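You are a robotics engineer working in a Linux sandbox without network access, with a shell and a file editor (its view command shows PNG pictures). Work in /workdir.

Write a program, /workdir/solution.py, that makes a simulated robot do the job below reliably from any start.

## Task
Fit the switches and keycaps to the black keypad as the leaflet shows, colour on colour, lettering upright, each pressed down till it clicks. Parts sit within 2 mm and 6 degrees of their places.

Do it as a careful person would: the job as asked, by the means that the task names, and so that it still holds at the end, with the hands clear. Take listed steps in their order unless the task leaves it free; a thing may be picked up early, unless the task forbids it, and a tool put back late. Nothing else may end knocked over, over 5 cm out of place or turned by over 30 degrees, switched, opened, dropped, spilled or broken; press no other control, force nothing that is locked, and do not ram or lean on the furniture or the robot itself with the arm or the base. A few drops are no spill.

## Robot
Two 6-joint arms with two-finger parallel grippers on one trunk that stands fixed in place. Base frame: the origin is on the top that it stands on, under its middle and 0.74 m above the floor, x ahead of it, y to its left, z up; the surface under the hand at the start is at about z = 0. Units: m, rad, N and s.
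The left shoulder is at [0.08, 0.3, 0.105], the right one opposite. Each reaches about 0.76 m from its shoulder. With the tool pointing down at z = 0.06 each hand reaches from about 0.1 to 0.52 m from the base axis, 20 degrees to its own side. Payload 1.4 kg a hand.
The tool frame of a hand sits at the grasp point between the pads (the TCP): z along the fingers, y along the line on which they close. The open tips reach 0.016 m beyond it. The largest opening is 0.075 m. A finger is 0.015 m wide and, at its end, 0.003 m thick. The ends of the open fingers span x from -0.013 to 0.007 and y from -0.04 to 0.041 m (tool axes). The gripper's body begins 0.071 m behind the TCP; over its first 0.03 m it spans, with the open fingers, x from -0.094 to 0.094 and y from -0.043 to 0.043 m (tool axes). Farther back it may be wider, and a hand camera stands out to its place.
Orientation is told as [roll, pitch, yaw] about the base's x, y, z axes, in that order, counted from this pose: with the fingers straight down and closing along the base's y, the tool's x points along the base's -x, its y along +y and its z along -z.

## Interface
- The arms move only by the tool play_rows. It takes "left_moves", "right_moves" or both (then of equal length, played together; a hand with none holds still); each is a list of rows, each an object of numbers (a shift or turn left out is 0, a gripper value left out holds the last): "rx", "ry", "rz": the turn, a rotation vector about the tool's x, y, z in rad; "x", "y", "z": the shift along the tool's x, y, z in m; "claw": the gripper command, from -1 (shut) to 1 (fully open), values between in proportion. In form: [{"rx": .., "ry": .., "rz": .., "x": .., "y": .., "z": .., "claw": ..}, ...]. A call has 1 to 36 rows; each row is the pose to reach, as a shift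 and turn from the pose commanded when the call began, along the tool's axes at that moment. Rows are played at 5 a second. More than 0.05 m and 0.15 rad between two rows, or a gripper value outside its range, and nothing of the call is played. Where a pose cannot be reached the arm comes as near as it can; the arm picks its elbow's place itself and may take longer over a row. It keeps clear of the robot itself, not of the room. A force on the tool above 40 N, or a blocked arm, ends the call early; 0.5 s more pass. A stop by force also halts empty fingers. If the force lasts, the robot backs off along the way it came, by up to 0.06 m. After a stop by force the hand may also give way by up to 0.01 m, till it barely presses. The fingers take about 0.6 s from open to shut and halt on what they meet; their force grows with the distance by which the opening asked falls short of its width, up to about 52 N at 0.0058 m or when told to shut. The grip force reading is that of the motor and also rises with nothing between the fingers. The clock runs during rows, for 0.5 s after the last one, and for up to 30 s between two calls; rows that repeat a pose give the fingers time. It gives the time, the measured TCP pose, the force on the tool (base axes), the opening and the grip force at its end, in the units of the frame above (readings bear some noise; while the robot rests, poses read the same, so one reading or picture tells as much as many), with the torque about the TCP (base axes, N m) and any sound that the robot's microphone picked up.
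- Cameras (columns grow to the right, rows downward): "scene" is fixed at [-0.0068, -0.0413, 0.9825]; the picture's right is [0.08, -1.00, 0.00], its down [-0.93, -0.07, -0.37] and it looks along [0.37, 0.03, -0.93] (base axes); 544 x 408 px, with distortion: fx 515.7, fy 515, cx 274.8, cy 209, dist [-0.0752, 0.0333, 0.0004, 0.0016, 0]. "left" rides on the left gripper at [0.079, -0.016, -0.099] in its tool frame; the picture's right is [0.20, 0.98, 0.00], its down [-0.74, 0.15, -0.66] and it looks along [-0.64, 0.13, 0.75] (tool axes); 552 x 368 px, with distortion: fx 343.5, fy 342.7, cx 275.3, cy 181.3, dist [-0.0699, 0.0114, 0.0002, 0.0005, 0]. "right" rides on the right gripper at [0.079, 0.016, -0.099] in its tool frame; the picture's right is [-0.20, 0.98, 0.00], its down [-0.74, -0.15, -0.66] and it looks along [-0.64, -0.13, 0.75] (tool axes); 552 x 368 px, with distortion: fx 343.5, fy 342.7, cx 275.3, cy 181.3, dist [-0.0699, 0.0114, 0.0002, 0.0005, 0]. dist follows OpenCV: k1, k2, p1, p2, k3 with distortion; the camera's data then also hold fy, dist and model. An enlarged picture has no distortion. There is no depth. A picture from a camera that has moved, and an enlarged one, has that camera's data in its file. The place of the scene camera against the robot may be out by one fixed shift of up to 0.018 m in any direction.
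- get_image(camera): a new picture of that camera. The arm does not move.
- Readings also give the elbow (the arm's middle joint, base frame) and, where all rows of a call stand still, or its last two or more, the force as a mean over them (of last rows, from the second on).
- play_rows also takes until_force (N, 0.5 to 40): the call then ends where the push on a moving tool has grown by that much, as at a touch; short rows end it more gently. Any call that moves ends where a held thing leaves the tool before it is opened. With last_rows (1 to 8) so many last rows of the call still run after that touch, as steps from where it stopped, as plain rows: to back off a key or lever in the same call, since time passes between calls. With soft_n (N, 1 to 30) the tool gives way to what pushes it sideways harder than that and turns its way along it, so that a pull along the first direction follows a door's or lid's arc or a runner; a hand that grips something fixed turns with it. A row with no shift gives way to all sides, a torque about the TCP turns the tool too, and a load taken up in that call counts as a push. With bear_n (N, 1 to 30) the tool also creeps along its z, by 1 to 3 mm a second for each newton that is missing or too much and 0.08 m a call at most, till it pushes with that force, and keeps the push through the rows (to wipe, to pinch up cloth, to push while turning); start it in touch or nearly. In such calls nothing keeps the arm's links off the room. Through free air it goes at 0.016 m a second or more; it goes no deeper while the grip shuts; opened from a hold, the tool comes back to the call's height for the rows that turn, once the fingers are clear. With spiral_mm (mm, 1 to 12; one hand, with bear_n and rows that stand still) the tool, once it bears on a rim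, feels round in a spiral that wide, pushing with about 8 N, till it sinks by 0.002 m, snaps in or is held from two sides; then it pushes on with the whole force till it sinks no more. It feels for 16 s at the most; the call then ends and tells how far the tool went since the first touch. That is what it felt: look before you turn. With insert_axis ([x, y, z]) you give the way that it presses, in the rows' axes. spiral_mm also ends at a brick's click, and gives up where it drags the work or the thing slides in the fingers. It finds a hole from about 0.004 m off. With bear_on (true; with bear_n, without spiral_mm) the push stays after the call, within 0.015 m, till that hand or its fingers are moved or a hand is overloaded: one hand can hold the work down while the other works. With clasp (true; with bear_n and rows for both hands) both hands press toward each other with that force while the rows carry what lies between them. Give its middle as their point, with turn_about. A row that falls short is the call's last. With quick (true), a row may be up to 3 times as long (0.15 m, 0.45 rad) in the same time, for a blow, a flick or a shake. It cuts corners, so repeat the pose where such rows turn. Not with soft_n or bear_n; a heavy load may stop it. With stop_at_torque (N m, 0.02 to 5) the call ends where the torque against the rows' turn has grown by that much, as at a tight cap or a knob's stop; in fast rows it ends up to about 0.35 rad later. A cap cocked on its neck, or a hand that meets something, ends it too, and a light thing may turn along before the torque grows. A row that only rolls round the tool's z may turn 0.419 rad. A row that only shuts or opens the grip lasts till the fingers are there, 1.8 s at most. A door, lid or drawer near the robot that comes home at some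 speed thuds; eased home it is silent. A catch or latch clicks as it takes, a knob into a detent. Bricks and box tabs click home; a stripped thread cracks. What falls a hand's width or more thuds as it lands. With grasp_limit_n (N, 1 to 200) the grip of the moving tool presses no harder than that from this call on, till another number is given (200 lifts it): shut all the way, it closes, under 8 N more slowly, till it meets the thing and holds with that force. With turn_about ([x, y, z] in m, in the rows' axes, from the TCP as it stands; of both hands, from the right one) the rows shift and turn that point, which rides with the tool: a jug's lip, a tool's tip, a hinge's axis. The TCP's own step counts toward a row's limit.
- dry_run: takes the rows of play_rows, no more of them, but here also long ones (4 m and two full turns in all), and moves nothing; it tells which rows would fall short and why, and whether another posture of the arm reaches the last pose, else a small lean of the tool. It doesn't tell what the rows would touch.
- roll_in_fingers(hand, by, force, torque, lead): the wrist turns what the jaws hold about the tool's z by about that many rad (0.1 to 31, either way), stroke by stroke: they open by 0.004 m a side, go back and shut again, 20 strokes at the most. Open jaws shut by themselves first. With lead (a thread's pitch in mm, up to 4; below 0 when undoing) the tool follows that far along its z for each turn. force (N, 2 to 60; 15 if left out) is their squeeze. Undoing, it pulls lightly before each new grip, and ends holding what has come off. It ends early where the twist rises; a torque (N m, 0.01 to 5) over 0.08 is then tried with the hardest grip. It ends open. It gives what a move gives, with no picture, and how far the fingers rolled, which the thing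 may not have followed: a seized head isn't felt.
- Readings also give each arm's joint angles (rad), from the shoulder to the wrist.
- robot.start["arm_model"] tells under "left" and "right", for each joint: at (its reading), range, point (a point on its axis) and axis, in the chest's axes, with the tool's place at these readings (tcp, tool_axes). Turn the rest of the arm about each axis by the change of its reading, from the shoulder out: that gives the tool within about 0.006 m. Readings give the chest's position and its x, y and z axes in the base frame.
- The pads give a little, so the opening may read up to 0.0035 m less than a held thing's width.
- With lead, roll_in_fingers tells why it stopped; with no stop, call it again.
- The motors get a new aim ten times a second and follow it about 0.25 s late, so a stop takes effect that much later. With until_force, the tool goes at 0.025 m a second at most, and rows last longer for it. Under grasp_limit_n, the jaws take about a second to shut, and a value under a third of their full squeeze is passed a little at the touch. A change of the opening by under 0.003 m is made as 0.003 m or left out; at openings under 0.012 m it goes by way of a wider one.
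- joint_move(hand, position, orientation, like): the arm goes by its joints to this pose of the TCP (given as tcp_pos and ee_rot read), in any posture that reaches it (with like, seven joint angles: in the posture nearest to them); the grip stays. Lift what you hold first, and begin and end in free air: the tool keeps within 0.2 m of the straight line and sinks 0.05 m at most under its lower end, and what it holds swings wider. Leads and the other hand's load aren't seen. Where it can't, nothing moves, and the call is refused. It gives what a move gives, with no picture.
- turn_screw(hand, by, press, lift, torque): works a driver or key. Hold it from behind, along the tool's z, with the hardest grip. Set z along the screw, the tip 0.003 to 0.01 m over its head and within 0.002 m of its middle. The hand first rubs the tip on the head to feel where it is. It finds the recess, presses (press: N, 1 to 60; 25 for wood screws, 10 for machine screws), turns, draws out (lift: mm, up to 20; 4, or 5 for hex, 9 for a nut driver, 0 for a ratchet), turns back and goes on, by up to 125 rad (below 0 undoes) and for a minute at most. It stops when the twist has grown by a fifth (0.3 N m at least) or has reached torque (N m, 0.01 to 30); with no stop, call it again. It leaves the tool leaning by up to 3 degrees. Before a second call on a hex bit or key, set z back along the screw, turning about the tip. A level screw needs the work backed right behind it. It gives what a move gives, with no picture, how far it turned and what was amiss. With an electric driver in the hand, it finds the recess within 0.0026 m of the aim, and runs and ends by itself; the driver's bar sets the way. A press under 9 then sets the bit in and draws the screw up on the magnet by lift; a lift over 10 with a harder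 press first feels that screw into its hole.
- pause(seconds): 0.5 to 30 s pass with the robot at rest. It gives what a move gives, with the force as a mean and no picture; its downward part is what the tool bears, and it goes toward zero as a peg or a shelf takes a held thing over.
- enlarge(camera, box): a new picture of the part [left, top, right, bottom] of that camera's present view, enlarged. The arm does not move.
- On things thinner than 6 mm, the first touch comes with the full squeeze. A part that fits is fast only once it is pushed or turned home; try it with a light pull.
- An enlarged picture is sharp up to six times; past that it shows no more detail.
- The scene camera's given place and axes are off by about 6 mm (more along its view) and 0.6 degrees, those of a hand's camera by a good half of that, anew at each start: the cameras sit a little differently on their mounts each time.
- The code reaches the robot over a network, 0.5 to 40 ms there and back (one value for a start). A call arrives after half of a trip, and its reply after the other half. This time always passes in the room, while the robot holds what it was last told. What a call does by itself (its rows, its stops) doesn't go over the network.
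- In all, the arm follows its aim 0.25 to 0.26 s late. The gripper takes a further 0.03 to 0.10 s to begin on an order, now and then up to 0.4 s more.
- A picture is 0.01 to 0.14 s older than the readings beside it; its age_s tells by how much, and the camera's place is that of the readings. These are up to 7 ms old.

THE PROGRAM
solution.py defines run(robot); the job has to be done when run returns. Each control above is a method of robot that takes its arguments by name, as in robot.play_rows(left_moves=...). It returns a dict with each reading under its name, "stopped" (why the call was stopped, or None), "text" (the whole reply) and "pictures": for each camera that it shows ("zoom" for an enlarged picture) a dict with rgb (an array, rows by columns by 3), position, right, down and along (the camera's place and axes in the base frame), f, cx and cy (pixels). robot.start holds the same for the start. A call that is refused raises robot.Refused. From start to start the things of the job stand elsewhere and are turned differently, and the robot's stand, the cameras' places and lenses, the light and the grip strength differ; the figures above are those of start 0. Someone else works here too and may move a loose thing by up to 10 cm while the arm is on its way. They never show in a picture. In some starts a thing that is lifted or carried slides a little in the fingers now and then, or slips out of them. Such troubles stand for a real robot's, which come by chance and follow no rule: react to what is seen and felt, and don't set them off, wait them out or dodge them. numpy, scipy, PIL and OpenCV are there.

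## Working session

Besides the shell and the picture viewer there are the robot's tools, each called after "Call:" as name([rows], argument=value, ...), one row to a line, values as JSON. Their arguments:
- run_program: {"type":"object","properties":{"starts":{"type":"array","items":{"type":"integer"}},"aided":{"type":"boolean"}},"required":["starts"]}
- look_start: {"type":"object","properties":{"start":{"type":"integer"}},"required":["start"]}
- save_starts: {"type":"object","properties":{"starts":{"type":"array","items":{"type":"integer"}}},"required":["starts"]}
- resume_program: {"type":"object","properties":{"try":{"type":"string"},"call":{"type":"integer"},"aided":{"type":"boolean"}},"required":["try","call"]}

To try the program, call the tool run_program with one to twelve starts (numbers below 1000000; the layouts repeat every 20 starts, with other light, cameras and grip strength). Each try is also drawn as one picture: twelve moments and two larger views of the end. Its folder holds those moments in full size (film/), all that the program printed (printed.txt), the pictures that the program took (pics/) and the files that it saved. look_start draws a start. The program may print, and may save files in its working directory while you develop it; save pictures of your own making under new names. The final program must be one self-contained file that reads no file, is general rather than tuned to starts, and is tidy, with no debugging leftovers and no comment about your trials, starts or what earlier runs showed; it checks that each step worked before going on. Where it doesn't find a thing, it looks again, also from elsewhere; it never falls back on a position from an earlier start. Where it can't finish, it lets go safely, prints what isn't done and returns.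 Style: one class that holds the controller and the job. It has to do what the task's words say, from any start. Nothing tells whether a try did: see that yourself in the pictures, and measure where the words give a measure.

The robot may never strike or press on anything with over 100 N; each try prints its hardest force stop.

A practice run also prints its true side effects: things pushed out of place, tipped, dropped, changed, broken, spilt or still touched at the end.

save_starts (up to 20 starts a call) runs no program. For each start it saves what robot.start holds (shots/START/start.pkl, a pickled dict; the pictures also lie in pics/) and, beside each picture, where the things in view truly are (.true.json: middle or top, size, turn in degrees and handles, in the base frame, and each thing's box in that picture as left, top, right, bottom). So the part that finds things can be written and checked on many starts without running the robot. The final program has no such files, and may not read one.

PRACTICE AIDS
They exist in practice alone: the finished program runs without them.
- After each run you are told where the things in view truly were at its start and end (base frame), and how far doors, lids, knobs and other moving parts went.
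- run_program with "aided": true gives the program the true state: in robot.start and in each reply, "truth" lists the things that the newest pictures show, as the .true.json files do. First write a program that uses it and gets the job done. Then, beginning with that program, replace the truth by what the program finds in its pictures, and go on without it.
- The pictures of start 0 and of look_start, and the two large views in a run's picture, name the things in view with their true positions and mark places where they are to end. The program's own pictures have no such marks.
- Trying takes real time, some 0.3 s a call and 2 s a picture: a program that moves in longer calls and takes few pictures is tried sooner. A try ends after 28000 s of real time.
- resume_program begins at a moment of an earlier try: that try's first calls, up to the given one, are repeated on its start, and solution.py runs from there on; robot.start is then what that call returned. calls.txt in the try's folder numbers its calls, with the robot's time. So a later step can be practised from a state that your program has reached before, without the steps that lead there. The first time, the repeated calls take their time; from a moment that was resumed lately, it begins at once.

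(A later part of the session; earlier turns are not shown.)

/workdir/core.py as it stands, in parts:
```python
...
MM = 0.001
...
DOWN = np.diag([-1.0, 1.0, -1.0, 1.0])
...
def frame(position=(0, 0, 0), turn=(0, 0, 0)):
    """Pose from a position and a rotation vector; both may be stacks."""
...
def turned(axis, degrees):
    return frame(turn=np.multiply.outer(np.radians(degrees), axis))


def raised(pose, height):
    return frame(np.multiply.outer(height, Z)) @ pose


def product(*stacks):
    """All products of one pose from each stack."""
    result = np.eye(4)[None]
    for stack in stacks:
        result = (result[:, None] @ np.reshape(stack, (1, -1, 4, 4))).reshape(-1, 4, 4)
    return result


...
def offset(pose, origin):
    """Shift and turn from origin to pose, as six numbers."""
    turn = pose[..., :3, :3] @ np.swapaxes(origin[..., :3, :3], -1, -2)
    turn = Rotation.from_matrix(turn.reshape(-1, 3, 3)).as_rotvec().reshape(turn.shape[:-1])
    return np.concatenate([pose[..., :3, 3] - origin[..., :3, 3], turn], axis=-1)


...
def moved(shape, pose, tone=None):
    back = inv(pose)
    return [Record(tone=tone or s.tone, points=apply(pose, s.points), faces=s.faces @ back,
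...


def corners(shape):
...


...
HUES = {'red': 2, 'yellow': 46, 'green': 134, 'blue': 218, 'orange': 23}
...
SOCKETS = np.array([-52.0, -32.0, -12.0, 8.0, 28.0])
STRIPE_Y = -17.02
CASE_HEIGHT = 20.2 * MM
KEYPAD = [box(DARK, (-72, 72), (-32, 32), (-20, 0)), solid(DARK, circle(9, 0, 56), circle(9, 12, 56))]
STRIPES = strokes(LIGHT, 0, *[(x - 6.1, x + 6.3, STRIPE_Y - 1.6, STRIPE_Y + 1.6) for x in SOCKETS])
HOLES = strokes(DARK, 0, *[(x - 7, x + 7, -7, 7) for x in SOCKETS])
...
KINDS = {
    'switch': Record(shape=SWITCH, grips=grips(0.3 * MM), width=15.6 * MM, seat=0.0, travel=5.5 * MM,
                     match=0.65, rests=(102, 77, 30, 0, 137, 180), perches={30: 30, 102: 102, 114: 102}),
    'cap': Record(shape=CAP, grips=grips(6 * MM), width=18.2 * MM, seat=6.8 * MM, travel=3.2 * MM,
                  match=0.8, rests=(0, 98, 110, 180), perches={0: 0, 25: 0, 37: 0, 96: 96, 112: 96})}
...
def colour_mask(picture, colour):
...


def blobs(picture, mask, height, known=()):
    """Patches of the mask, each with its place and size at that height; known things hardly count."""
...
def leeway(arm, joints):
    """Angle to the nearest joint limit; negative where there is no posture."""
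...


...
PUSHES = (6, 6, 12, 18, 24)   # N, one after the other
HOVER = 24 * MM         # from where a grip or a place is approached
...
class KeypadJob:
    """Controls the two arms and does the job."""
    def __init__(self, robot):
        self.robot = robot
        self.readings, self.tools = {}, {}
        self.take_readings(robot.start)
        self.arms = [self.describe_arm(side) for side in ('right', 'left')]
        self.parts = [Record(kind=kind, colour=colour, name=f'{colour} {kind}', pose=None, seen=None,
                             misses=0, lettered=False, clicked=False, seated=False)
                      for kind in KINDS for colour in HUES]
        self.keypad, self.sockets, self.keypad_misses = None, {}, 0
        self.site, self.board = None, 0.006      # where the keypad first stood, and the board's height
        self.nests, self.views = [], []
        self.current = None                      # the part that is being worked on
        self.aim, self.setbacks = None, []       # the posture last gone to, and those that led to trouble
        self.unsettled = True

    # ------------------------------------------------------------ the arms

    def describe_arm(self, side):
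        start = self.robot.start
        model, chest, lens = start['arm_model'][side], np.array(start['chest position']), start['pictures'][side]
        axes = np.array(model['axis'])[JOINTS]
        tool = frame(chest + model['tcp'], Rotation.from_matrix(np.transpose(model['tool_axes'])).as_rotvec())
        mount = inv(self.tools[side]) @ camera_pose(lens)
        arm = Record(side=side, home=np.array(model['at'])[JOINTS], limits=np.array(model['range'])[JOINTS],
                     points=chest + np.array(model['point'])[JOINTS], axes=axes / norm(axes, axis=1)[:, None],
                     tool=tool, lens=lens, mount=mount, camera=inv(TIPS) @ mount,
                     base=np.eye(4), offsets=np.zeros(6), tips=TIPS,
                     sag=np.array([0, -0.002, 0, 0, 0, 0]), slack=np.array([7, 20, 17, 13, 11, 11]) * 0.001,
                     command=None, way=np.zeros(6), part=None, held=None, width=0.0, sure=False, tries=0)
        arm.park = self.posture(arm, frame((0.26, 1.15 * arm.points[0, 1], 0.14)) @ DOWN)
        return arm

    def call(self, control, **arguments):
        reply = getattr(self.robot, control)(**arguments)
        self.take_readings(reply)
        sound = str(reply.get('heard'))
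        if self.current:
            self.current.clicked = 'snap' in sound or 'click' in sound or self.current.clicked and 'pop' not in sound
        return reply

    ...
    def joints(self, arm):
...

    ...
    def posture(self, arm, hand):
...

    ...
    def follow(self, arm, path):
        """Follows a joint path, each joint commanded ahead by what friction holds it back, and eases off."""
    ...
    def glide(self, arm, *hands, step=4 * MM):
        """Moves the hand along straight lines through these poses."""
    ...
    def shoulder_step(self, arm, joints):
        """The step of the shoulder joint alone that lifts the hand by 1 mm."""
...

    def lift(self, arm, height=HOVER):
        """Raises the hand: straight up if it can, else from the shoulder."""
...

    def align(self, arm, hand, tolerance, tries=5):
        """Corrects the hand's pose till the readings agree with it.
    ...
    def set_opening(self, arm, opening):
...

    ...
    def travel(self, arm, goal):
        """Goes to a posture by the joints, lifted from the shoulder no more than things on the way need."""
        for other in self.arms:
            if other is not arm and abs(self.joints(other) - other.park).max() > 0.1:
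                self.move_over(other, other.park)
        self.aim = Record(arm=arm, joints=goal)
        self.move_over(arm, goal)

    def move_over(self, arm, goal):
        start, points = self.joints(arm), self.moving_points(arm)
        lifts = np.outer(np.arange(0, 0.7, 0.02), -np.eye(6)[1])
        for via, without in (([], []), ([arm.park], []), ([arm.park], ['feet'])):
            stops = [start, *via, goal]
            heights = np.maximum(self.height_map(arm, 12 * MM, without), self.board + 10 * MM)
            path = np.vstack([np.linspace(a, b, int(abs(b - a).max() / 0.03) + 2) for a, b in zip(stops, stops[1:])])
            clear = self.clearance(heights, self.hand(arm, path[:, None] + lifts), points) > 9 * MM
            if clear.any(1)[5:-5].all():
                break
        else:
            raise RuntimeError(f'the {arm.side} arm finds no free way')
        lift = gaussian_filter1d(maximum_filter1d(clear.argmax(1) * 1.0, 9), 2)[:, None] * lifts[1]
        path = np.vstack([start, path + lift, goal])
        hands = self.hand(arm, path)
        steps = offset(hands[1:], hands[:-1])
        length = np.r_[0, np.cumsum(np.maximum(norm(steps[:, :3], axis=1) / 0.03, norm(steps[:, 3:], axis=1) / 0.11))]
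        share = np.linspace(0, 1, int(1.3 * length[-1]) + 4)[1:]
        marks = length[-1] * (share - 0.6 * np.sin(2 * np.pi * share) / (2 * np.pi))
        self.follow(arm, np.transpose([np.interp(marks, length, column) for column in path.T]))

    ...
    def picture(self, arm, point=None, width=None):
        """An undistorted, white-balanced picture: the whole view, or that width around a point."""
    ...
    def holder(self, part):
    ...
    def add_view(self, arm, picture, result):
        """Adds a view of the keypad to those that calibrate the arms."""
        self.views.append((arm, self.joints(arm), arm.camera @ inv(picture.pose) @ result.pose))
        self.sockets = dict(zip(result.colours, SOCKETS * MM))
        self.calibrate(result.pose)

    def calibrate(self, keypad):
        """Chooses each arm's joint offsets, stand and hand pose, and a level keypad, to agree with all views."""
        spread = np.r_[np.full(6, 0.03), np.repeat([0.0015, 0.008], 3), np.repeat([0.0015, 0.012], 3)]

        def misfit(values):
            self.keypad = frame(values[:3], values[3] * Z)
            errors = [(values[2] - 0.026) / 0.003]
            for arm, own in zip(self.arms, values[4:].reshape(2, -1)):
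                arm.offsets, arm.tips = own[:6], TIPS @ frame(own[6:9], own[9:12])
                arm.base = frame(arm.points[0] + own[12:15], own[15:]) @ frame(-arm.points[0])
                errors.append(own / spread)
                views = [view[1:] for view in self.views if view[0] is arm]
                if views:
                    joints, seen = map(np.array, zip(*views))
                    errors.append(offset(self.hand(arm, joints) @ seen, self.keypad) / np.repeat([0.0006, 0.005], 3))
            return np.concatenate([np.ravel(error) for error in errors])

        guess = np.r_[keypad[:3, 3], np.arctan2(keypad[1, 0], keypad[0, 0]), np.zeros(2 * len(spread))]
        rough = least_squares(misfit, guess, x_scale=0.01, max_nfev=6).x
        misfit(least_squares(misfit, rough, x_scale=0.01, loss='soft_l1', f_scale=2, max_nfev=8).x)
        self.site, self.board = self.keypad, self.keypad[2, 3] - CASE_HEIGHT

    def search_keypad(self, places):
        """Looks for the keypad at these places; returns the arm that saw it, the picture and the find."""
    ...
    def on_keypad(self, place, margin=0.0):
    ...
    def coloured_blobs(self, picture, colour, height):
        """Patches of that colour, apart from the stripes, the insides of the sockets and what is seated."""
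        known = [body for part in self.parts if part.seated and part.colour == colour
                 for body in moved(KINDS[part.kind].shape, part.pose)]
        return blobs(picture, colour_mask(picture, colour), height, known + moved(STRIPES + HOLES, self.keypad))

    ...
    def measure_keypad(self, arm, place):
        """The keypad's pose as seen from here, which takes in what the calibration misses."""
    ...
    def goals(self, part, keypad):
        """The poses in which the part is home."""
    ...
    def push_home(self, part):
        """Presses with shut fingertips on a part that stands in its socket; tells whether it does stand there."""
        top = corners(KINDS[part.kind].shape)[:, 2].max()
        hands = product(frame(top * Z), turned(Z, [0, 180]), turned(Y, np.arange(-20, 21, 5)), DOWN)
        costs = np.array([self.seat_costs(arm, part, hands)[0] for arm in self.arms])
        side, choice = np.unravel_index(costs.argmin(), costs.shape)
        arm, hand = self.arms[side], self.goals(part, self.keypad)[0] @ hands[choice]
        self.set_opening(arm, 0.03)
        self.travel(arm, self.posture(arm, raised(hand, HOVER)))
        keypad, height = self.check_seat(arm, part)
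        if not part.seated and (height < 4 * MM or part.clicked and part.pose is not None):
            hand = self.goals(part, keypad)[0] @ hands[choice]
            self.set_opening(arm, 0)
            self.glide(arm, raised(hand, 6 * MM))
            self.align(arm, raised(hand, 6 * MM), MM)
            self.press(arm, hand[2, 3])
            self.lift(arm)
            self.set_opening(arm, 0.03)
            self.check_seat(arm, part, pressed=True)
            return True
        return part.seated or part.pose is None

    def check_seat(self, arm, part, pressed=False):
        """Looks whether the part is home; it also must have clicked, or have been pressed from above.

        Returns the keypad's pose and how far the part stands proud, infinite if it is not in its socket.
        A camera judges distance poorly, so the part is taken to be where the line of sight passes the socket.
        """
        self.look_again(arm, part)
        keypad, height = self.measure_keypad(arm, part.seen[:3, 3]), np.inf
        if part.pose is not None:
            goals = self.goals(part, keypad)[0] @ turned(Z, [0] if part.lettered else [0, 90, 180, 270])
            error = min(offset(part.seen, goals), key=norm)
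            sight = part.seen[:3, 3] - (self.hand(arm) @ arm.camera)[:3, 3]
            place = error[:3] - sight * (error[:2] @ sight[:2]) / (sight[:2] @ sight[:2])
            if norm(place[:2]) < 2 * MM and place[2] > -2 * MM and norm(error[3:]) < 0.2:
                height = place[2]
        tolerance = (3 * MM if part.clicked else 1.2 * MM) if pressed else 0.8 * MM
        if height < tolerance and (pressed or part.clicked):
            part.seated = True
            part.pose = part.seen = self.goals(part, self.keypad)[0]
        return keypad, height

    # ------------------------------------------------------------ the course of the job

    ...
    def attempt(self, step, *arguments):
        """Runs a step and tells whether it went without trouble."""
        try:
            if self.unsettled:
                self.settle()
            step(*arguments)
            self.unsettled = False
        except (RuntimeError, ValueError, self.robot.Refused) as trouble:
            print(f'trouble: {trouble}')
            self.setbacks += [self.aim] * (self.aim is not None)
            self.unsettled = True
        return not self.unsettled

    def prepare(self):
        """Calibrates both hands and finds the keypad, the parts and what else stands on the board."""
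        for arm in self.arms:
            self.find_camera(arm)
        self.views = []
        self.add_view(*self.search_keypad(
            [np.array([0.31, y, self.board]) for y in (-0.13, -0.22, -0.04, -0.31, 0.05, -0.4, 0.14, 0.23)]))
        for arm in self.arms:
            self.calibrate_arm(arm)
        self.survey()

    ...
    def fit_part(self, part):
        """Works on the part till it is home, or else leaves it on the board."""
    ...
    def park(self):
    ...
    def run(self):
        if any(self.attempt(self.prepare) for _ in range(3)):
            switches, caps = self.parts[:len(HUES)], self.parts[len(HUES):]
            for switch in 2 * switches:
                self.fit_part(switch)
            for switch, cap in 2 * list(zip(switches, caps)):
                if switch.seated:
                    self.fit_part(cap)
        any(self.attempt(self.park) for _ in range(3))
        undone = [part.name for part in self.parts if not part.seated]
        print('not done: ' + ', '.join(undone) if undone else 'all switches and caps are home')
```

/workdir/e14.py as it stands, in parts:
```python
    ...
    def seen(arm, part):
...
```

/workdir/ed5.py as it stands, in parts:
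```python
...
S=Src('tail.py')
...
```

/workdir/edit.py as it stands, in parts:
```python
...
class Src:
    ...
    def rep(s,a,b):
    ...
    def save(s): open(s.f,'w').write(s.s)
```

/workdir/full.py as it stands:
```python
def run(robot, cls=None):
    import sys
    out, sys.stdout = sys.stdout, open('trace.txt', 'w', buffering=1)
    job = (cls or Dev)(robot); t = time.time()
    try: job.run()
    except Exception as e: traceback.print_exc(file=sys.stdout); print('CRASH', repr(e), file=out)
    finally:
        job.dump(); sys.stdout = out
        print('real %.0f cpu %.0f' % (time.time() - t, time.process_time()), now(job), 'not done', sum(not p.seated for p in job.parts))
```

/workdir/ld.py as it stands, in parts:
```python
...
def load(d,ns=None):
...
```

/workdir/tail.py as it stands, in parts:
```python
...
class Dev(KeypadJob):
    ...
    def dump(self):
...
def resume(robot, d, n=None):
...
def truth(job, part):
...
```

```bash
cd /workdir && cp core.py core_v7.py && cat > ed6.py <<'E'
exec(open('edit.py').read()); S=Src()
S.rep("""        return blobs(picture, colour_mask(picture, colour), height, known + moved(STRIPES + HOLES, self.keypad))""",
"""        known += moved(STRIPES + HOLES * (colour == 'green'), self.keypad)
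        return blobs(picture, colour_mask(picture, colour), height, known)""")
S.rep("the stripes, the insides of the sockets and what is seated","the stripes, the green insides of the sockets and what is seated")
S.rep("""        \"\"\"Presses with shut fingertips on a part that stands in its socket; tells whether it does stand there.\"\"\"
""","""        \"\"\"Presses with shut fingertips on a part that stands in its socket; tells whether it does stand there.

        The fingers stand upright, since a cap would rock to match their lean.
        \"\"\"
""")
S.rep("turned(Z, [0, 180]), turned(Y, np.arange(-20, 21, 5)), DOWN)","turned(Z, [0, -12, 12, -24, 24]), turned(Z, [0, 180]), DOWN)")
S.rep("""        keypad, height = self.measure_keypad(arm, part.seen[:3, 3]), np.inf
""","""        keypad, height, square = self.measure_keypad(arm, part.seen[:3, 3]), np.inf, False
""")
S.rep("""            if norm(place[:2]) < 2 * MM and place[2] > -2 * MM and norm(error[3:]) < 0.2:
                height = place[2]
""","""            if norm(place[:2]) < 2 * MM and place[2] > -3 * MM and norm(error[3:]) < 0.25:
                height, square = place[2], norm(error[3:]) < np.radians(5.5)
""")
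S.rep("if height < tolerance and (pressed or part.clicked):","if square and height < tolerance and (pressed or part.clicked):")
S.rep("""            for switch in 2 * switches:
                self.fit_part(switch)
            for switch, cap in 2 * list(zip(switches, caps)):
                if switch.seated:
                    self.fit_part(cap)
""","""            for part in 2 * switches + caps + switches + caps:
                if part.kind == 'switch' or switches[[*HUES].index(part.colour)].seated:
                    self.fit_part(part)
""")
S.save()
E
python ed6.py && sed -i 's/keypad, height, square = /keypad, height, level = /; s/height, square = place/height, level = place/; s/if square and height/if level and height/' core.py && cat > e15.py <<'E'

class Exp(Dev):
    soft = False
    def press(self, arm, height):
        if not self.soft: return Dev.press(self, arm, height)
        start, gap = self.joints(arm), (self.hand(arm)[2, 3] - height) / MM - 1.5
        self.follow(arm, start - np.outer(np.linspace(0, gap, int(abs(gap)) + 3)[1:], self.shoulder_step(arm, start)))
    def top(self, part, lean, pushes):
        global PUSHES
        arm = self.arms[0]; top = corners(KINDS[part.kind].shape)[:, 2].max()
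        hands = product(frame(top * Z), turned(Z, [0, 180]), turned(Y, [lean]), DOWN)
        hs = self.goals(part, self.keypad)[0] @ hands
        k = leeway(arm, self.posture(arm, hs)).argmax()
        self.set_opening(arm, 0.03); self.travel(arm, self.posture(arm, raised(hs[k], HOVER)))
        part.seated = False; was = part.clicked; part.clicked = False
        keypad, h = self.check_seat(arm, part)
        hand = self.goals(part, keypad)[0] @ hands[k]
        self.set_opening(arm, 0); self.glide(arm, raised(hand, 6 * MM)); self.align(arm, raised(hand, 6 * MM), MM)
        print('TOP lean', lean); self.soft = False
        try: self.press(arm, hand[2, 3])
        except RuntimeError as e: print(e)
        self.lift(arm); self.set_opening(arm, 0.03); self.check_seat(arm, part); print('AFTER', truth(self, part), part.clicked)
    def run(self):
        self.attempt(self.prepare)
        for c in (2, 0):
            sw, cap = self.parts[c], self.parts[5 + c]
            self.soft = False; self.fit_part(sw)
            self.current = cap; self.soft = True
            for _ in range(8):
                self.attempt(self.advance, cap)
                if not self.holder(cap) and self.on_keypad(cap.seen[:3, 3]): break
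            for lean in ((10, 0, 10, 0) if c == 2 else (0, 12, 0)): self.top(cap, lean, None)
            cap.seated = True
        self.park()
_run = run
def run(robot): _run(robot, Exp)
E
cat core.py tail.py full.py e15.py > solution.py && python -c "import solution"
```

```text
(no output)
```

Call:
run_program(starts=[0,13], aided=true)

```text
start 0: the program ran to its end; ended at 688 s after 373 calls; force stops 0; side effects: none; picture: runs/033_start0/film.png
truly, at the start (base frame, m): red key switch middle [0.461, -0.097, 0.013], turned 127.0 degrees; red keycap middle [0.473, -0.16, 0.012], turned -84.0 degrees; yellow key switch middle [0.432, 0.195, 0.013], turned 24.0 degrees; yellow keycap middle [0.469, -0.331, 0.012], turned 88.0 degrees; green key switch middle [0.413, 0.014, 0.013], turned -179.0 degrees; green keycap middle [0.42, -0.261, 0.012], turned -77.0 degrees; blue key switch middle [0.461, -0.22, 0.013], turned 138.0 degrees; blue keycap middle [0.347, -0.236, 0.012], turned -26.0 degrees; orange key switch middle [0.445, -0.043, 0.013], turned 119.0 degrees; orange keycap middle [0.417, -0.448, 0.012], turned 95.0 degrees; keypad case middle [0.345, -0.13, 0.022], turned -90.0 degrees; grey job board middle [0.355, -0.13, 0.008], turned -90.0 degrees; keypad leaflet middle [0.63, -0.13, 0.133], turned -90.0 degrees
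truly, at the end (base frame, m): red key switch middle [0.345, -0.078, 0.029], turned 90.0 degrees; red keycap middle [0.345, -0.078, 0.039], turned -91.0 degrees; yellow key switch middle [0.432, 0.195, 0.013], turned 24.0 degrees; yellow keycap middle [0.469, -0.331, 0.012], turned 88.0 degrees; green key switch middle [0.345, -0.118, 0.029], turned 89.0 degrees; green keycap middle [0.345, -0.118, 0.039], turned -91.0 degrees; blue key switch middle [0.461, -0.22, 0.013], turned 138.0 degrees; blue keycap middle [0.347, -0.236, 0.012], turned -26.0 degrees; orange key switch middle [0.445, -0.043, 0.013], turned 119.0 degrees; orange keycap middle [0.417, -0.448, 0.012], turned 95.0 degrees; keypad case middle [0.345, -0.13, 0.022], turned -90.0 degrees; grey job board middle [0.355, -0.13, 0.008], turned -90.0 degrees; keypad leaflet middle [0.63, -0.13, 0.133], turned -90.0 degrees
real 633 cpu 66  688s #373 not done 6

start 13: the program ran to its end; ended at 745 s after 394 calls; force stops 0; side effects: none; picture: runs/033_start13/film.png
truly, at the start (base frame, m): red key switch middle [0.445, 0.078, 0.013], turned -102.0 degrees; red keycap middle [0.435, -0.106, 0.012], turned -89.0 degrees; yellow key switch middle [0.451, 0.141, 0.013], turned -156.0 degrees; yellow keycap middle [0.342, -0.239, 0.012], turned 159.0 degrees; green key switch middle [0.414, -0.027, 0.013], turned 25.0 degrees; green keycap middle [0.464, -0.206, 0.012], turned -98.0 degrees; blue key switch middle [0.477, 0.016, 0.013], turned -56.0 degrees; blue keycap middle [0.472, -0.164, 0.012], turned -111.0 degrees; orange key switch middle [0.353, 0.024, 0.013], turned 16.0 degrees; orange keycap middle [0.411, -0.369, 0.012], turned -38.0 degrees; keypad case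 middle [0.345, -0.13, 0.022], turned -90.0 degrees; grey job board middle [0.355, -0.13, 0.008], turned -90.0 degrees; keypad leaflet middle [0.63, -0.13, 0.133], turned -90.0 degrees
truly, at the end (base frame, m): red key switch middle [0.345, -0.078, 0.029], turned 90.0 degrees; red keycap middle [0.345, -0.078, 0.039], turned -89.0 degrees; yellow key switch middle [0.451, 0.141, 0.013], turned -156.0 degrees; yellow keycap middle [0.342, -0.239, 0.012], turned 159.0 degrees; green keycap middle [0.345, -0.118, 0.039], turned -90.0 degrees; blue key switch middle [0.477, 0.015, 0.013], turned -56.0 degrees; blue keycap middle [0.472, -0.164, 0.012], turned -111.0 degrees; orange key switch middle [0.353, 0.024, 0.013], turned 16.0 degrees; orange keycap middle [0.411, -0.369, 0.012], turned -37.0 degrees; keypad case middle [0.345, -0.13, 0.022], turned -90.0 degrees; grey job board middle [0.355, -0.13, 0.008], turned -90.0 degrees; keypad leaflet middle [0.63, -0.13, 0.133], turned -90.0 degrees
real 679 cpu 79  745s #394 not done 6
```

```bash
cd /workdir && for s in 0 13; do echo == $s; grep -E 'TOP|AFTER|heard|check_seat .* cap|trouble' runs/033_start$s/trace.txt | cut -c1-130; done
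```

```text
== 0
  #143 play_rows None ['heard: snap']
 338s #175 check_seat green cap seated False clicked False height 1.55
 342s #179 check_seat green cap seated False clicked False height 1.33
TOP lean 10
 369s #193 check_seat green cap seated False clicked False height -1.76
AFTER TRUE [0.345, -0.117, 0.038] yaw -91.0 tilt 10 False
 372s #197 check_seat green cap seated False clicked False height -1.50
TOP lean 0
  #205 play_rows None ['heard: snap']
 397s #209 check_seat green cap seated True clicked True height 0.12
AFTER TRUE [0.345, -0.118, 0.039] yaw -91.0 tilt 0 True
 400s #213 check_seat green cap seated False clicked False height -1.66
TOP lean 10
 423s #226 check_seat green cap seated False clicked False height -1.65
AFTER TRUE [0.345, -0.118, 0.039] yaw -91.0 tilt 0 False
 427s #230 check_seat green cap seated False clicked False height 0.21
TOP lean 0
 460s #246 check_seat green cap seated False clicked False height 0.14
AFTER TRUE [0.345, -0.118, 0.039] yaw -91.0 tilt 0 False
  #290 play_rows None ['heard: snap']
 590s #319 check_seat red cap seated False clicked False height 1.23
 594s #323 check_seat red cap seated False clicked False height 1.03
TOP lean 0
  #332 play_rows None ['heard: snap']
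 622s #336 check_seat red cap seated True clicked True height -0.07
AFTER TRUE [0.345, -0.078, 0.039] yaw -91.0 tilt 0 True
 626s #340 check_seat red cap seated False clicked False height -1.32
TOP lean 12
 649s #353 check_seat red cap seated False clicked False height -1.29
AFTER TRUE [0.345, -0.078, 0.039] yaw -91.0 tilt 0 False
 653s #357 check_seat red cap seated False clicked False height 0.18
TOP lean 0
 679s #371 check_seat red cap seated False clicked False height 0.07
AFTER TRUE [0.345, -0.078, 0.039] yaw -91.0 tilt 0 False
== 13
  #168 play_rows None ['heard: snap']
 407s #200 check_seat green cap seated False clicked False height 1.13
 411s #204 check_seat green cap seated False clicked False height 1.05
TOP lean 10
 437s #218 check_seat green cap seated False clicked False height -2.59
AFTER TRUE [0.345, -0.118, 0.038] yaw -90.0 tilt 8 False
 441s #222 check_seat green cap seated False clicked False height -1.25
TOP lean 0
  #228 play_rows None ['heard: snap']
 460s #232 check_seat green cap seated True clicked True height 0.16
AFTER TRUE [0.345, -0.118, 0.039] yaw -90.0 tilt 0 True
 463s #236 check_seat green cap seated False clicked False height -1.25
TOP lean 10
 490s #250 check_seat green cap seated False clicked False height -1.17
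AFTER TRUE [0.345, -0.118, 0.039] yaw -90.0 tilt 0 False
 493s #254 check_seat green cap seated False clicked False height 0.06
TOP lean 0
 520s #268 check_seat green cap seated False clicked False height 0.20
AFTER TRUE [0.345, -0.118, 0.039] yaw -90.0 tilt 0 False
  #311 play_rows None ['heard: snap']
 647s #340 check_seat red cap seated False clicked False height 1.11
 650s #344 check_seat red cap seated False clicked False height 1.46
TOP lean 0
  #353 play_rows None ['heard: snap']
 679s #357 check_seat red cap seated True clicked True height 0.15
AFTER TRUE [0.345, -0.078, 0.039] yaw -89.0 tilt 0 True
 683s #361 check_seat red cap seated False clicked False height -0.82
TOP lean 12
 706s #374 check_seat red cap seated False clicked False height -0.51
AFTER TRUE [0.345, -0.078, 0.039] yaw -89.0 tilt 0 False
 710s #378 check_seat red cap seated False clicked False height 0.05
TOP lean 0
 737s #392 check_seat red cap seated False clicked False height 0.14
AFTER TRUE [0.345, -0.078, 0.039] yaw -89.0 tilt 0 False
```

```bash
cd /workdir
cat > e16.py <<'E'

def run(robot):
    import sys
    out, sys.stdout = sys.stdout, open('trace.txt', 'w', buffering=1)
    job = resume(robot, RUN, CALL)
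    try:
        for name in NAMES: job.fit_part(next(p for p in job.parts if p.name == name))
    except Exception as e: traceback.print_exc(file=sys.stdout); print('CRASH', repr(e), file=out)
    finally: job.dump(); sys.stdout = out
E
(cat core.py tail.py full.py e16.py; echo "RUN, CALL, NAMES = '032_start11', 217, ['yellow switch']") > solution.py; sed -n '215,219p' runs/032_start11/calls.txt | cut -c1-100
```

```text
215 383.8 s enlarge
216 384.2 s enlarge
217 385.9 s play_rows
218 386.6 s joint_move
219 388.1 s play_rows
```

Call:
resume_program(try="032_start11", call=217, aided=true)

```text
start 11: the program ran to its end; ended at 815 s after 158 calls; force stops 0; side effects: none; picture: runs/034_start11/film.png
truly, at the start (base frame, m): red key switch middle [0.464, 0.128, 0.013], turned -94.0 degrees; red keycap middle [0.441, -0.092, 0.012], turned -60.0 degrees; yellow key switch middle [0.389, 0.31, 0.013], turned -132.0 degrees; yellow keycap middle [0.406, -0.232, 0.012], turned 179.0 degrees; green key switch middle [0.42, -0.005, 0.013], turned -173.0 degrees; green keycap middle [0.475, 0.073, 0.012], turned -114.0 degrees; blue key switch middle [0.328, -0.213, 0.013], turned -32.0 degrees; blue keycap middle [0.48, 0.003, 0.012], turned 45.0 degrees; orange key switch middle [0.433, 0.027, 0.013], turned -45.0 degrees; orange keycap middle [0.35, -0.338, 0.012], turned 129.0 degrees; keypad case middle [0.345, -0.03, 0.022], turned -90.0 degrees; grey job board middle [0.355, -0.03, 0.008], turned -90.0 degrees; keypad leaflet middle [0.63, -0.03, 0.133], turned -90.0 degrees
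truly, at the end (base frame, m): red key switch middle [0.414, 0.009, 0.013], turned -71.0 degrees; red keycap middle [0.441, -0.092, 0.012], turned -60.0 degrees; yellow key switch middle [0.345, 0.002, 0.029], turned 89.0 degrees; yellow keycap middle [0.406, -0.232, 0.012], turned 179.0 degrees; green key switch middle [0.42, -0.006, 0.013], turned -173.0 degrees; green keycap middle [0.475, 0.073, 0.012], turned -114.0 degrees; blue key switch middle [0.328, -0.213, 0.013], turned -32.0 degrees; blue keycap middle [0.48, 0.003, 0.012], turned 45.0 degrees; orange key switch middle [0.433, 0.027, 0.013], turned -45.0 degrees; orange keycap middle [0.35, -0.338, 0.012], turned 129.0 degrees; keypad case middle [0.345, -0.03, 0.022], turned -90.0 degrees; grey job board middle [0.355, -0.03, 0.008], turned -90.0 degrees; keypad leaflet middle [0.63, -0.03, 0.133], turned -90.0 degrees
```

```bash
cd /workdir && grep -vE '^\s+push|align|measure_keypad' runs/034_start11/trace.txt | cut -c1-150 | head -70
```

```text
 387s #1   -- advance yellow switch
trouble: it was not found
 522s #41  -- advance yellow switch
 637s #72  note yellow switch [334.2  13.7  36.3 156.8 -91.9] gap 0.0  score 0.44 TRUE [0.345, 0.022, 0.028] yaw -91.0 tilt 157
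 637s #72  choose_grip right at [-0.3  0.  -2.2] lean 120 side -0.0 hand tilt 37 yaw 87
 657s #76  note yellow switch [341.2  25.8  30.2 157.5 -90.1] gap 0.0  score 0.70 TRUE [0.345, 0.022, 0.028] yaw -91.0 tilt 157
 657s #76  choose_grip right at [-0.2  0.   1.8] lean 135 side -0.0 hand tilt 22 yaw 90
 661s #80  note yellow switch [341.9  26.4  30.3 157.9 -91. ] gap 0.0  score 0.62 TRUE [0.345, 0.022, 0.028] yaw -91.0 tilt 157
 661s #80  choose_grip right at [-0.2  0.   1.8] lean 135 side -0.0 hand tilt 23 yaw 89
 679s #86  withdraw calls 1 kept
 679s #87  measure_held at [-2.9 -0.  -0.9] lean 133 side 13.8 open 14.6 score 0.74 fits 3 TRUE [0.344, 0.021, 0.049] yaw -89.0 tilt 151
 679s #87  -- advance yellow switch
 686s #90  measure_held at [-2.8 -0.  -1. ] lean 133 side 13.8 open 14.6 score 0.68 fits 3 TRUE [0.267, 0.0, 0.039] yaw -63.0 tilt 103
 705s #98  note yellow switch [262.4   3.   14.4 101.4 -59.7] gap 0.5  score 0.84 TRUE [0.269, -0.001, 0.013] yaw -60.0 tilt 102
 705s #98  -- advance yellow switch
 705s #98  choose_grip right at [-0.3  0.   0.1] lean 65 side 0.0 hand tilt 36 yaw 120
 712s #102 note yellow switch [263.3   4.2  14.4 102.4 -59.8] gap -0.3  score 0.87 TRUE [0.269, -0.001, 0.013] yaw -60.0 tilt 102
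 712s #102 choose_grip right at [-0.3  0.   0.1] lean 65 side -0.0 hand tilt 37 yaw 120
 727s #107 withdraw calls 1 kept
 727s #108 measure_held at [-4.2 -0.1 -0.1] lean 65 side 3.7 open 14.9 score 0.78 fits 3 TRUE [0.269, 0.0, 0.037] yaw -64.0 tilt 102
 727s #108 -- advance yellow switch
 734s #111 measure_held at [-4.1 -0.1 -0.2] lean 65 side 3.7 open 14.9 score 0.76 fits 3 TRUE [0.267, 0.002, 0.042] yaw 150.0 tilt 31
 746s #117 note yellow switch [262.    3.   14.2  30.2 -29.3] gap -0.4  score 0.80 TRUE [0.27, 0.0, 0.016] yaw 149.0 tilt 30
 746s #117 -- advance yellow switch
 746s #117 choose_grip right at [0.  0.  2.3] lean -0 side 0.0 hand tilt 30 yaw 150
 753s #121 note yellow switch [262.9   2.6  14.3  30.7 -28.8] gap -0.6  score 0.74 TRUE [0.27, 0.0, 0.016] yaw 149.0 tilt 30
 753s #121 choose_grip right at [0.  0.  2.3] lean -0 side 0.0 hand tilt 31 yaw 150
 762s #124 withdraw calls 1 kept
 762s #125 measure_held at [-1.8  0.   2.8] lean 0 side -0.3 open 13.3 score 0.71 fits 3 TRUE [0.269, 0.0, 0.039] yaw 150.0 tilt 30
 762s #125 -- advance yellow switch
 767s #127 measure_held at [-1.5  0.1  2.5] lean -0 side -0.5 open 12.7 score 0.77 fits 3 TRUE [0.345, 0.003, 0.056] yaw 90.0 tilt 1
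 770s #130 measure_held at [-1.6  0.1  2.5] lean -0 side -0.4 open 12.7 score 0.79 fits 3 TRUE [0.346, 0.002, 0.036] yaw 89.0 tilt 1
 778s #134 measure_held at [-1.6  0.1  2.5] lean -0 side -0.4 open 12.7 score 0.78 fits 3 TRUE [0.345, 0.001, 0.036] yaw 90.0 tilt 2
 785s #138 measure_held at [-1.6  0.1  2.5] lean -0 side -0.4 open 12.7 score 0.79 fits 3 TRUE [0.345, 0.001, 0.038] yaw 90.0 tilt 2
 792s #142 measure_held at [-1.6  0.1  2.5] lean -0 side -0.5 open 12.7 score 0.78 fits 3 TRUE [0.346, 0.0, 0.037] yaw 90.0 tilt 2
 799s #146 measure_held at [-1.6  0.1  2.5] lean -0 side -0.4 open 12.7 score 0.78 fits 3 TRUE [0.346, 0.003, 0.037] yaw 90.0 tilt 2
 799s #147 line_up calls 21
 807s #151 measure_held at [-1.6  0.1  2.5] lean -0 side -0.4 open 12.7 score 0.78 fits 3 TRUE [0.345, 0.002, 0.03] yaw 89.0 tilt 1
 807s #152 stand_off [-0.  -0.4  1. ]
  #153 play_rows None ['heard: snap']
 815s #157 note yellow switch [339.4   6.1  26.3   0.2 -89.5] gap 0.0  score 0.72 TRUE [0.345, 0.002, 0.029] yaw 89.0 tilt 0
 815s #158 check_seat yellow switch seated True clicked True height -0.38
```

```bash
cd /workdir && export OMP_NUM_THREADS=1 && cat > q6.py <<'E'
exec(open('ld.py').read()); import __main__, solution
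for d in sorted(glob.glob('runs/02[3-9]_start*')+glob.glob('runs/03[0-3]_start*')):
    try: D=pickle.load(open(d+'/log.pkl','rb'))
    except Exception as e: continue
    last={}; ev=[]
    for i,l in enumerate(D['log']):
        r=l['reply']
        for t in r.get('truth',[]):
            c=np.array(t['centre']); p=last.get(t['name'])
            if p is not None and norm(c-p[0])>0.008 and abs(c[2]-p[0][2])<0.0015 and (c[2]<0.0135 or 'pad' in t['name']) and abs(t['tilt']-p[1]['tilt'])<2:
                hs=[np.array(r[s+'_tcp_pos']) for s in ('left','right') if s+'_tcp_pos' in r]
                ev.append('%s #%d-%d %.0fmm yaw%+.0f hand %.0f'%(t['name'],p[2],i+1,norm(c-p[0])*1e3,t['yaw']-p[1]['yaw'],min([norm(h-p[0]) for h in hs] or [0])*1e3))
            last[t['name']]=(c,t,i+1)
    job=Dev.__new__(Dev); vars(job).update(D['state']); res=''
    if job.views:
        e=np.array([norm(offset(job.hand(a,q)@s,job.site)[:3]) for a,q,s in job.views])*1e3
        res='views %d/%d max %.1f'%(sum(v[0].side=='right' for v in job.views),sum(v[0].side=='left' for v in job.views),e.max())
    print(d[5:],res,ev[:2])
E
python q6.py
```

```text
Traceback (most recent call last):
  File "/workdir/q6.py", line 16, in <module>
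    e=np.array([norm(offset(job.hand(a,q)@s,job.site)[:3]) for a,q,s in job.views])*1e3
                                            ^^^^^^^^
AttributeError: 'Dev' object has no attribute 'site'. Did you mean: 'state'?
```

```bash
cd /workdir && export OMP_NUM_THREADS=1 && sed -i "s/job.site)/getattr(job,'site',job.keypad))/" q6.py && python q6.py | cut -c1-200
```

```text
023_start0 views 9/8 max 1.6 []
024_start1 views 9/8 max 1.2 []
024_start3 views 9/1 max 1.1 []
024_start4 views 9/1 max 1.1 []
024_start5 views 9/8 max 1.2 []
024_start6 views 9/7 max 1.4 []
024_start8 views 9/7 max 1.8 []
025_start1 views 9/8 max 1.1 []
025_start10 views 9/8 max 1.5 []
025_start11 views 9/7 max 1.0 []
025_start12 views 9/8 max 4.8 []
025_start3 views 9/8 max 1.3 []
025_start4 views 9/8 max 1.9 []
025_start5 views 9/8 max 1.3 []
025_start6 views 9/7 max 1.3 ['red key switch #102-103 82mm yaw-19 hand 35']
025_start8 views 9/7 max 2.0 []
025_start9 views 9/8 max 1.0 []
026_start1 views 9/8 max 1.3 []
026_start10 views 9/8 max 1.6 []
026_start11 views 9/7 max 0.9 ['blue keycap #99-100 66mm yaw+11 hand 136']
026_start3 views 9/8 max 1.3 []
026_start4 views 9/8 max 1.2 []
026_start5 views 9/8 max 1.2 []
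026_start6 views 9/7 max 1.3 []
026_start8 views 9/7 max 1.9 []
029_start11 views 9/7 max 0.9 []
030_start13 views 9/8 max 1.1 []
030_start14 views 9/7 max 1.5 []
030_start15 views 9/8 max 2.5 ['yellow keycap #495-496 94mm yaw-1 hand 33']
030_start16 views 9/8 max 0.8 ['orange keycap #683-684 63mm yaw+4 hand 35']
030_start3 views 9/8 max 1.2 ['green keycap #565-566 9mm yaw-36 hand 325', 'green keycap #594-595 16mm yaw+43 hand 117']
030_start4 views 9/8 max 1.5 ['yellow keycap #470-471 93mm yaw+10 hand 37']
030_start5 views 9/8 max 1.1 ['keypad case #468-469 78mm yaw-1 hand 82', 'keypad case #482-483 92mm yaw-15 hand 96']
030_start6 views 9/7 max 1.3 ['blue keycap #304-305 68mm yaw-6 hand 69', 'blue keycap #305-306 25mm yaw-4 hand 96']
031_start17 views 9/8 max 0.9 []
031_start18 views 9/8 max 1.8 []
031_start19 views 9/8 max 1.1 []
031_start20 views 9/8 max 1.3 []
031_start21 views 9/8 max 1.2 []
031_start22 views 9/8 max 1.2 []
031_start27 views 9/8 max 1.3 []
031_start29 views 9/8 max 1.2 []
031_start3 views 9/8 max 1.5 []
031_start5 views 9/8 max 1.1 []
032_start0 views 9/8 max 1.1 []
032_start1 views 9/8 max 1.4 ['yellow key switch #265-266 67mm yaw-4 hand 31']
032_start10 views 9/8 max 1.4 []
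032_start11 views 9/7 max 0.8 []
032_start12 views 9/8 max 5.9 []
032_start13 views 9/8 max 1.3 []
032_start2 views 9/8 max 1.4 []
032_start7 views 9/8 max 1.0 []
032_start8 views 9/7 max 1.0 ['blue key switch #101-102 55mm yaw+7 hand 172']
032_start9 views 9/8 max 1.4 []
033_start0 views 9/8 max 1.1 ['green keycap #149-150 63mm yaw+1 hand 36']
033_start13 views 9/8 max 1.3 []
```

```bash
cd /workdir && cat > ed7.py <<'E'
exec(open('edit.py').read()); S=Src()
S.rep("""        \"\"\"Adds a view of the keypad to those that calibrate the arms.\"\"\"
        self.views.append((arm, self.joints(arm), arm.camera @ inv(picture.pose) @ result.pose))
        self.sockets = dict(zip(result.colours, SOCKETS * MM))
        self.calibrate(result.pose)
""","""        \"\"\"Adds a view of the keypad to those that calibrate the arms, and checks that they all agree.\"\"\"
        self.views.append((arm, self.joints(arm), arm.camera @ inv(picture.pose) @ result.pose))
        self.sockets = dict(zip(result.colours, SOCKETS * MM))
        self.calibrate(result.pose)
        places = [(self.hand(each, joints) @ seen)[:3, 3] for each, joints, seen in self.views]
        if norm(places - self.keypad[:3, 3], axis=1).max() > 15 * MM:
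            raise RuntimeError('the keypad was moved while the arms were calibrated')
        if self.site is None or norm((self.keypad - self.site)[:2, 3]) < 0.03:
            self.site = self.keypad
        self.site = raised(self.site, (self.keypad - self.site)[2, 3])
        self.board = self.keypad[2, 3] - CASE_HEIGHT
""")
S.rep("""        self.site, self.board = self.keypad, self.keypad[2, 3] - CASE_HEIGHT
""","")
S.rep("errors = [(values[2] - 0.026) / 0.003]","errors = [(values[2] - BOARD - CASE_HEIGHT) / 0.003]")
S.rep("self.site, self.board = None, 0.006      # where","self.site, self.board = None, BOARD      # where")
S.rep("""CASE_HEIGHT = 20.2 * MM
""","""CASE_HEIGHT = 20.2 * MM
BOARD = 6 * MM   # the thickness of the board that all stands on
""")
S.rep("""        self.add_view(*self.search_keypad(
            [np.array([0.31, y, self.board]) for y in (-0.13, -0.22, -0.04, -0.31, 0.05, -0.4, 0.14, 0.23)]))
""","""        across = sorted(np.linspace(-0.4, 0.4, 9), key=lambda y: (round(abs(y), 2), y))
        self.add_view(*self.search_keypad([np.array([0.31, y, self.board]) for y in across]))
""")
S.rep("""            print(f'trouble: {trouble}')
""","""            print('trouble' + (f' with the {self.current.name}' if self.current else '') + f': {trouble}')
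""")
S.rep("""            part.pose = part.seen = self.goals(part, self.keypad)[0]
        return keypad, height
""","""            part.pose = part.seen = self.goals(part, self.keypad)[0]
            print(f'the {part.name} is home: ' + ('it clicked' if part.clicked else 'a firm push moves it no more'))
        return keypad, height
""")
S.save()
E
python ed7.py; cat >> core.py <<'E'


def run(robot):
    KeypadJob(robot).run()
E
awk 'length>120 {print FILENAME": "FNR": "$0}' core.py; python - <<'E'
import ast,re,collections
src=open('/workdir/core.py').read(); t=ast.parse(src)
names=collections.Counter(re.findall(r'[A-Za-z_]\w*',src))
defs=[n.name for n in ast.walk(t) if isinstance(n,(ast.FunctionDef,ast.ClassDef))]+[x.id for n in t.body if isinstance(n,ast.Assign) for tg in n.targets for x in ast.walk(tg) if isinstance(x,ast.Name)]+[a.asname or a.name for n in t.body if isinstance(n,(ast.Import,ast.ImportFrom)) for a in n.names]
print([d for d in defs if names[d]<2])
for f in ast.walk(t):
    if isinstance(f,ast.FunctionDef):
        st={x.id for x in ast.walk(f) if isinstance(x,ast.Name) and isinstance(x.ctx,ast.Store)}|{a.arg for a in f.args.args}
        ld={x.id for x in ast.walk(f) if isinstance(x,ast.Name) and isinstance(x.ctx,ast.Load)}
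        if st-ld-{'_'}: print(f.name,st-ld-{'_'})
kw={k.arg for n in ast.walk(t) if isinstance(n,ast.Call) and getattr(n.func,'id','')=='Record' for k in n.keywords}
at={n.attr for n in ast.walk(t) if isinstance(n,ast.Attribute) and isinstance(n.ctx,ast.Load)}
print(kw-at)
print([f.name for f in ast.walk(t) if isinstance(f,ast.FunctionDef) and not ast.get_docstring(f)])
E
```

```text
core.py: 1090:             row += moving * (norm(offset(raised(hands, HOVER), self.hand(arm)) / np.repeat([0.012, 0.06], 3), axis=1) > 1)
['__init__']
posture {'self'}
hand_points {'self'}
choose_grip {'row'}
set()
['turned', 'raised', 'apply', 'nudged', 'solid', 'box', 'circle', 'moved', 'corners', 'fingers', 'camera_pose', 'project', 'sample', 'colour_mask', 'run', 'shifted', 'refined', '__init__', 'describe_arm', 'call', 'take_readings', 'joints', 'opening', 'posture', 'jacobian', 'set_opening', 'hand_points', 'move_over', 'nearer_arm', 'holder', 'loose_parts', 'on_board', 'on_keypad', 'park', 'run', 'brightness', 'misfit']
```

```bash
cd /workdir && cat > ed8.py <<'E'
exec(open('edit.py').read()); S=Src()
S.rep("""            row += moving * (norm(offset(raised(hands, HOVER), self.hand(arm)) / np.repeat([0.012, 0.06], 3), axis=1) > 1)
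""","""            way = offset(raised(hands, HOVER), self.hand(arm)) / np.repeat([0.012, 0.06], 3)
            row += moving * (norm(way, axis=1) > 1)
""")
S.rep("""    def describe_arm(self, side):
""","""    def describe_arm(self, side):
        \"\"\"The record of an arm.

        base, offsets, tips and camera are its calibration. sag and slack are by how much weight and
        friction hold each joint off its command, and way is the joint's last direction. held is the pose
        of the held part in the hand frame, and sure tells whether the last picture confirmed it.
        \"\"\"
""")
S.rep("""    def call(self, control, **arguments):
""","""    def call(self, control, **arguments):
        \"\"\"Calls a control, takes its readings and listens for the part that clicks in or pops out.\"\"\"
""")
S.rep("""        \"\"\"Goes to a posture by the joints, lifted from the shoulder no more than things on the way need.\"\"\"
""","""        \"\"\"Parks the other arm and brings this one to a posture.\"\"\"
""")
S.rep("""    def move_over(self, arm, goal):
""","""    def move_over(self, arm, goal):
        \"\"\"Goes to a posture by the joints, lifted from the shoulder no more than things on the way need.\"\"\"
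""")
S.rep("""        self.parts = [Record(""","""        # seen: a part's pose in its last picture; pose: where it rests, or None if it is held or lost.
        self.parts = [Record(""")
S.rep("""        self.unsettled = True

    # ---""","""        self.unsettled = True                    # whether the hands' state has to be found out first

    # ---""")
S.rep("""    def run(self):
""","""    def run(self):
        \"\"\"Fits the switches, then the caps; a part that has to be left gets another turn later.\"\"\"
""")
S.save()
E
python ed8.py && cp core.py solution.py && python -c "import solution" && cp core.py core_v8.py
```

```text
(no output)
```

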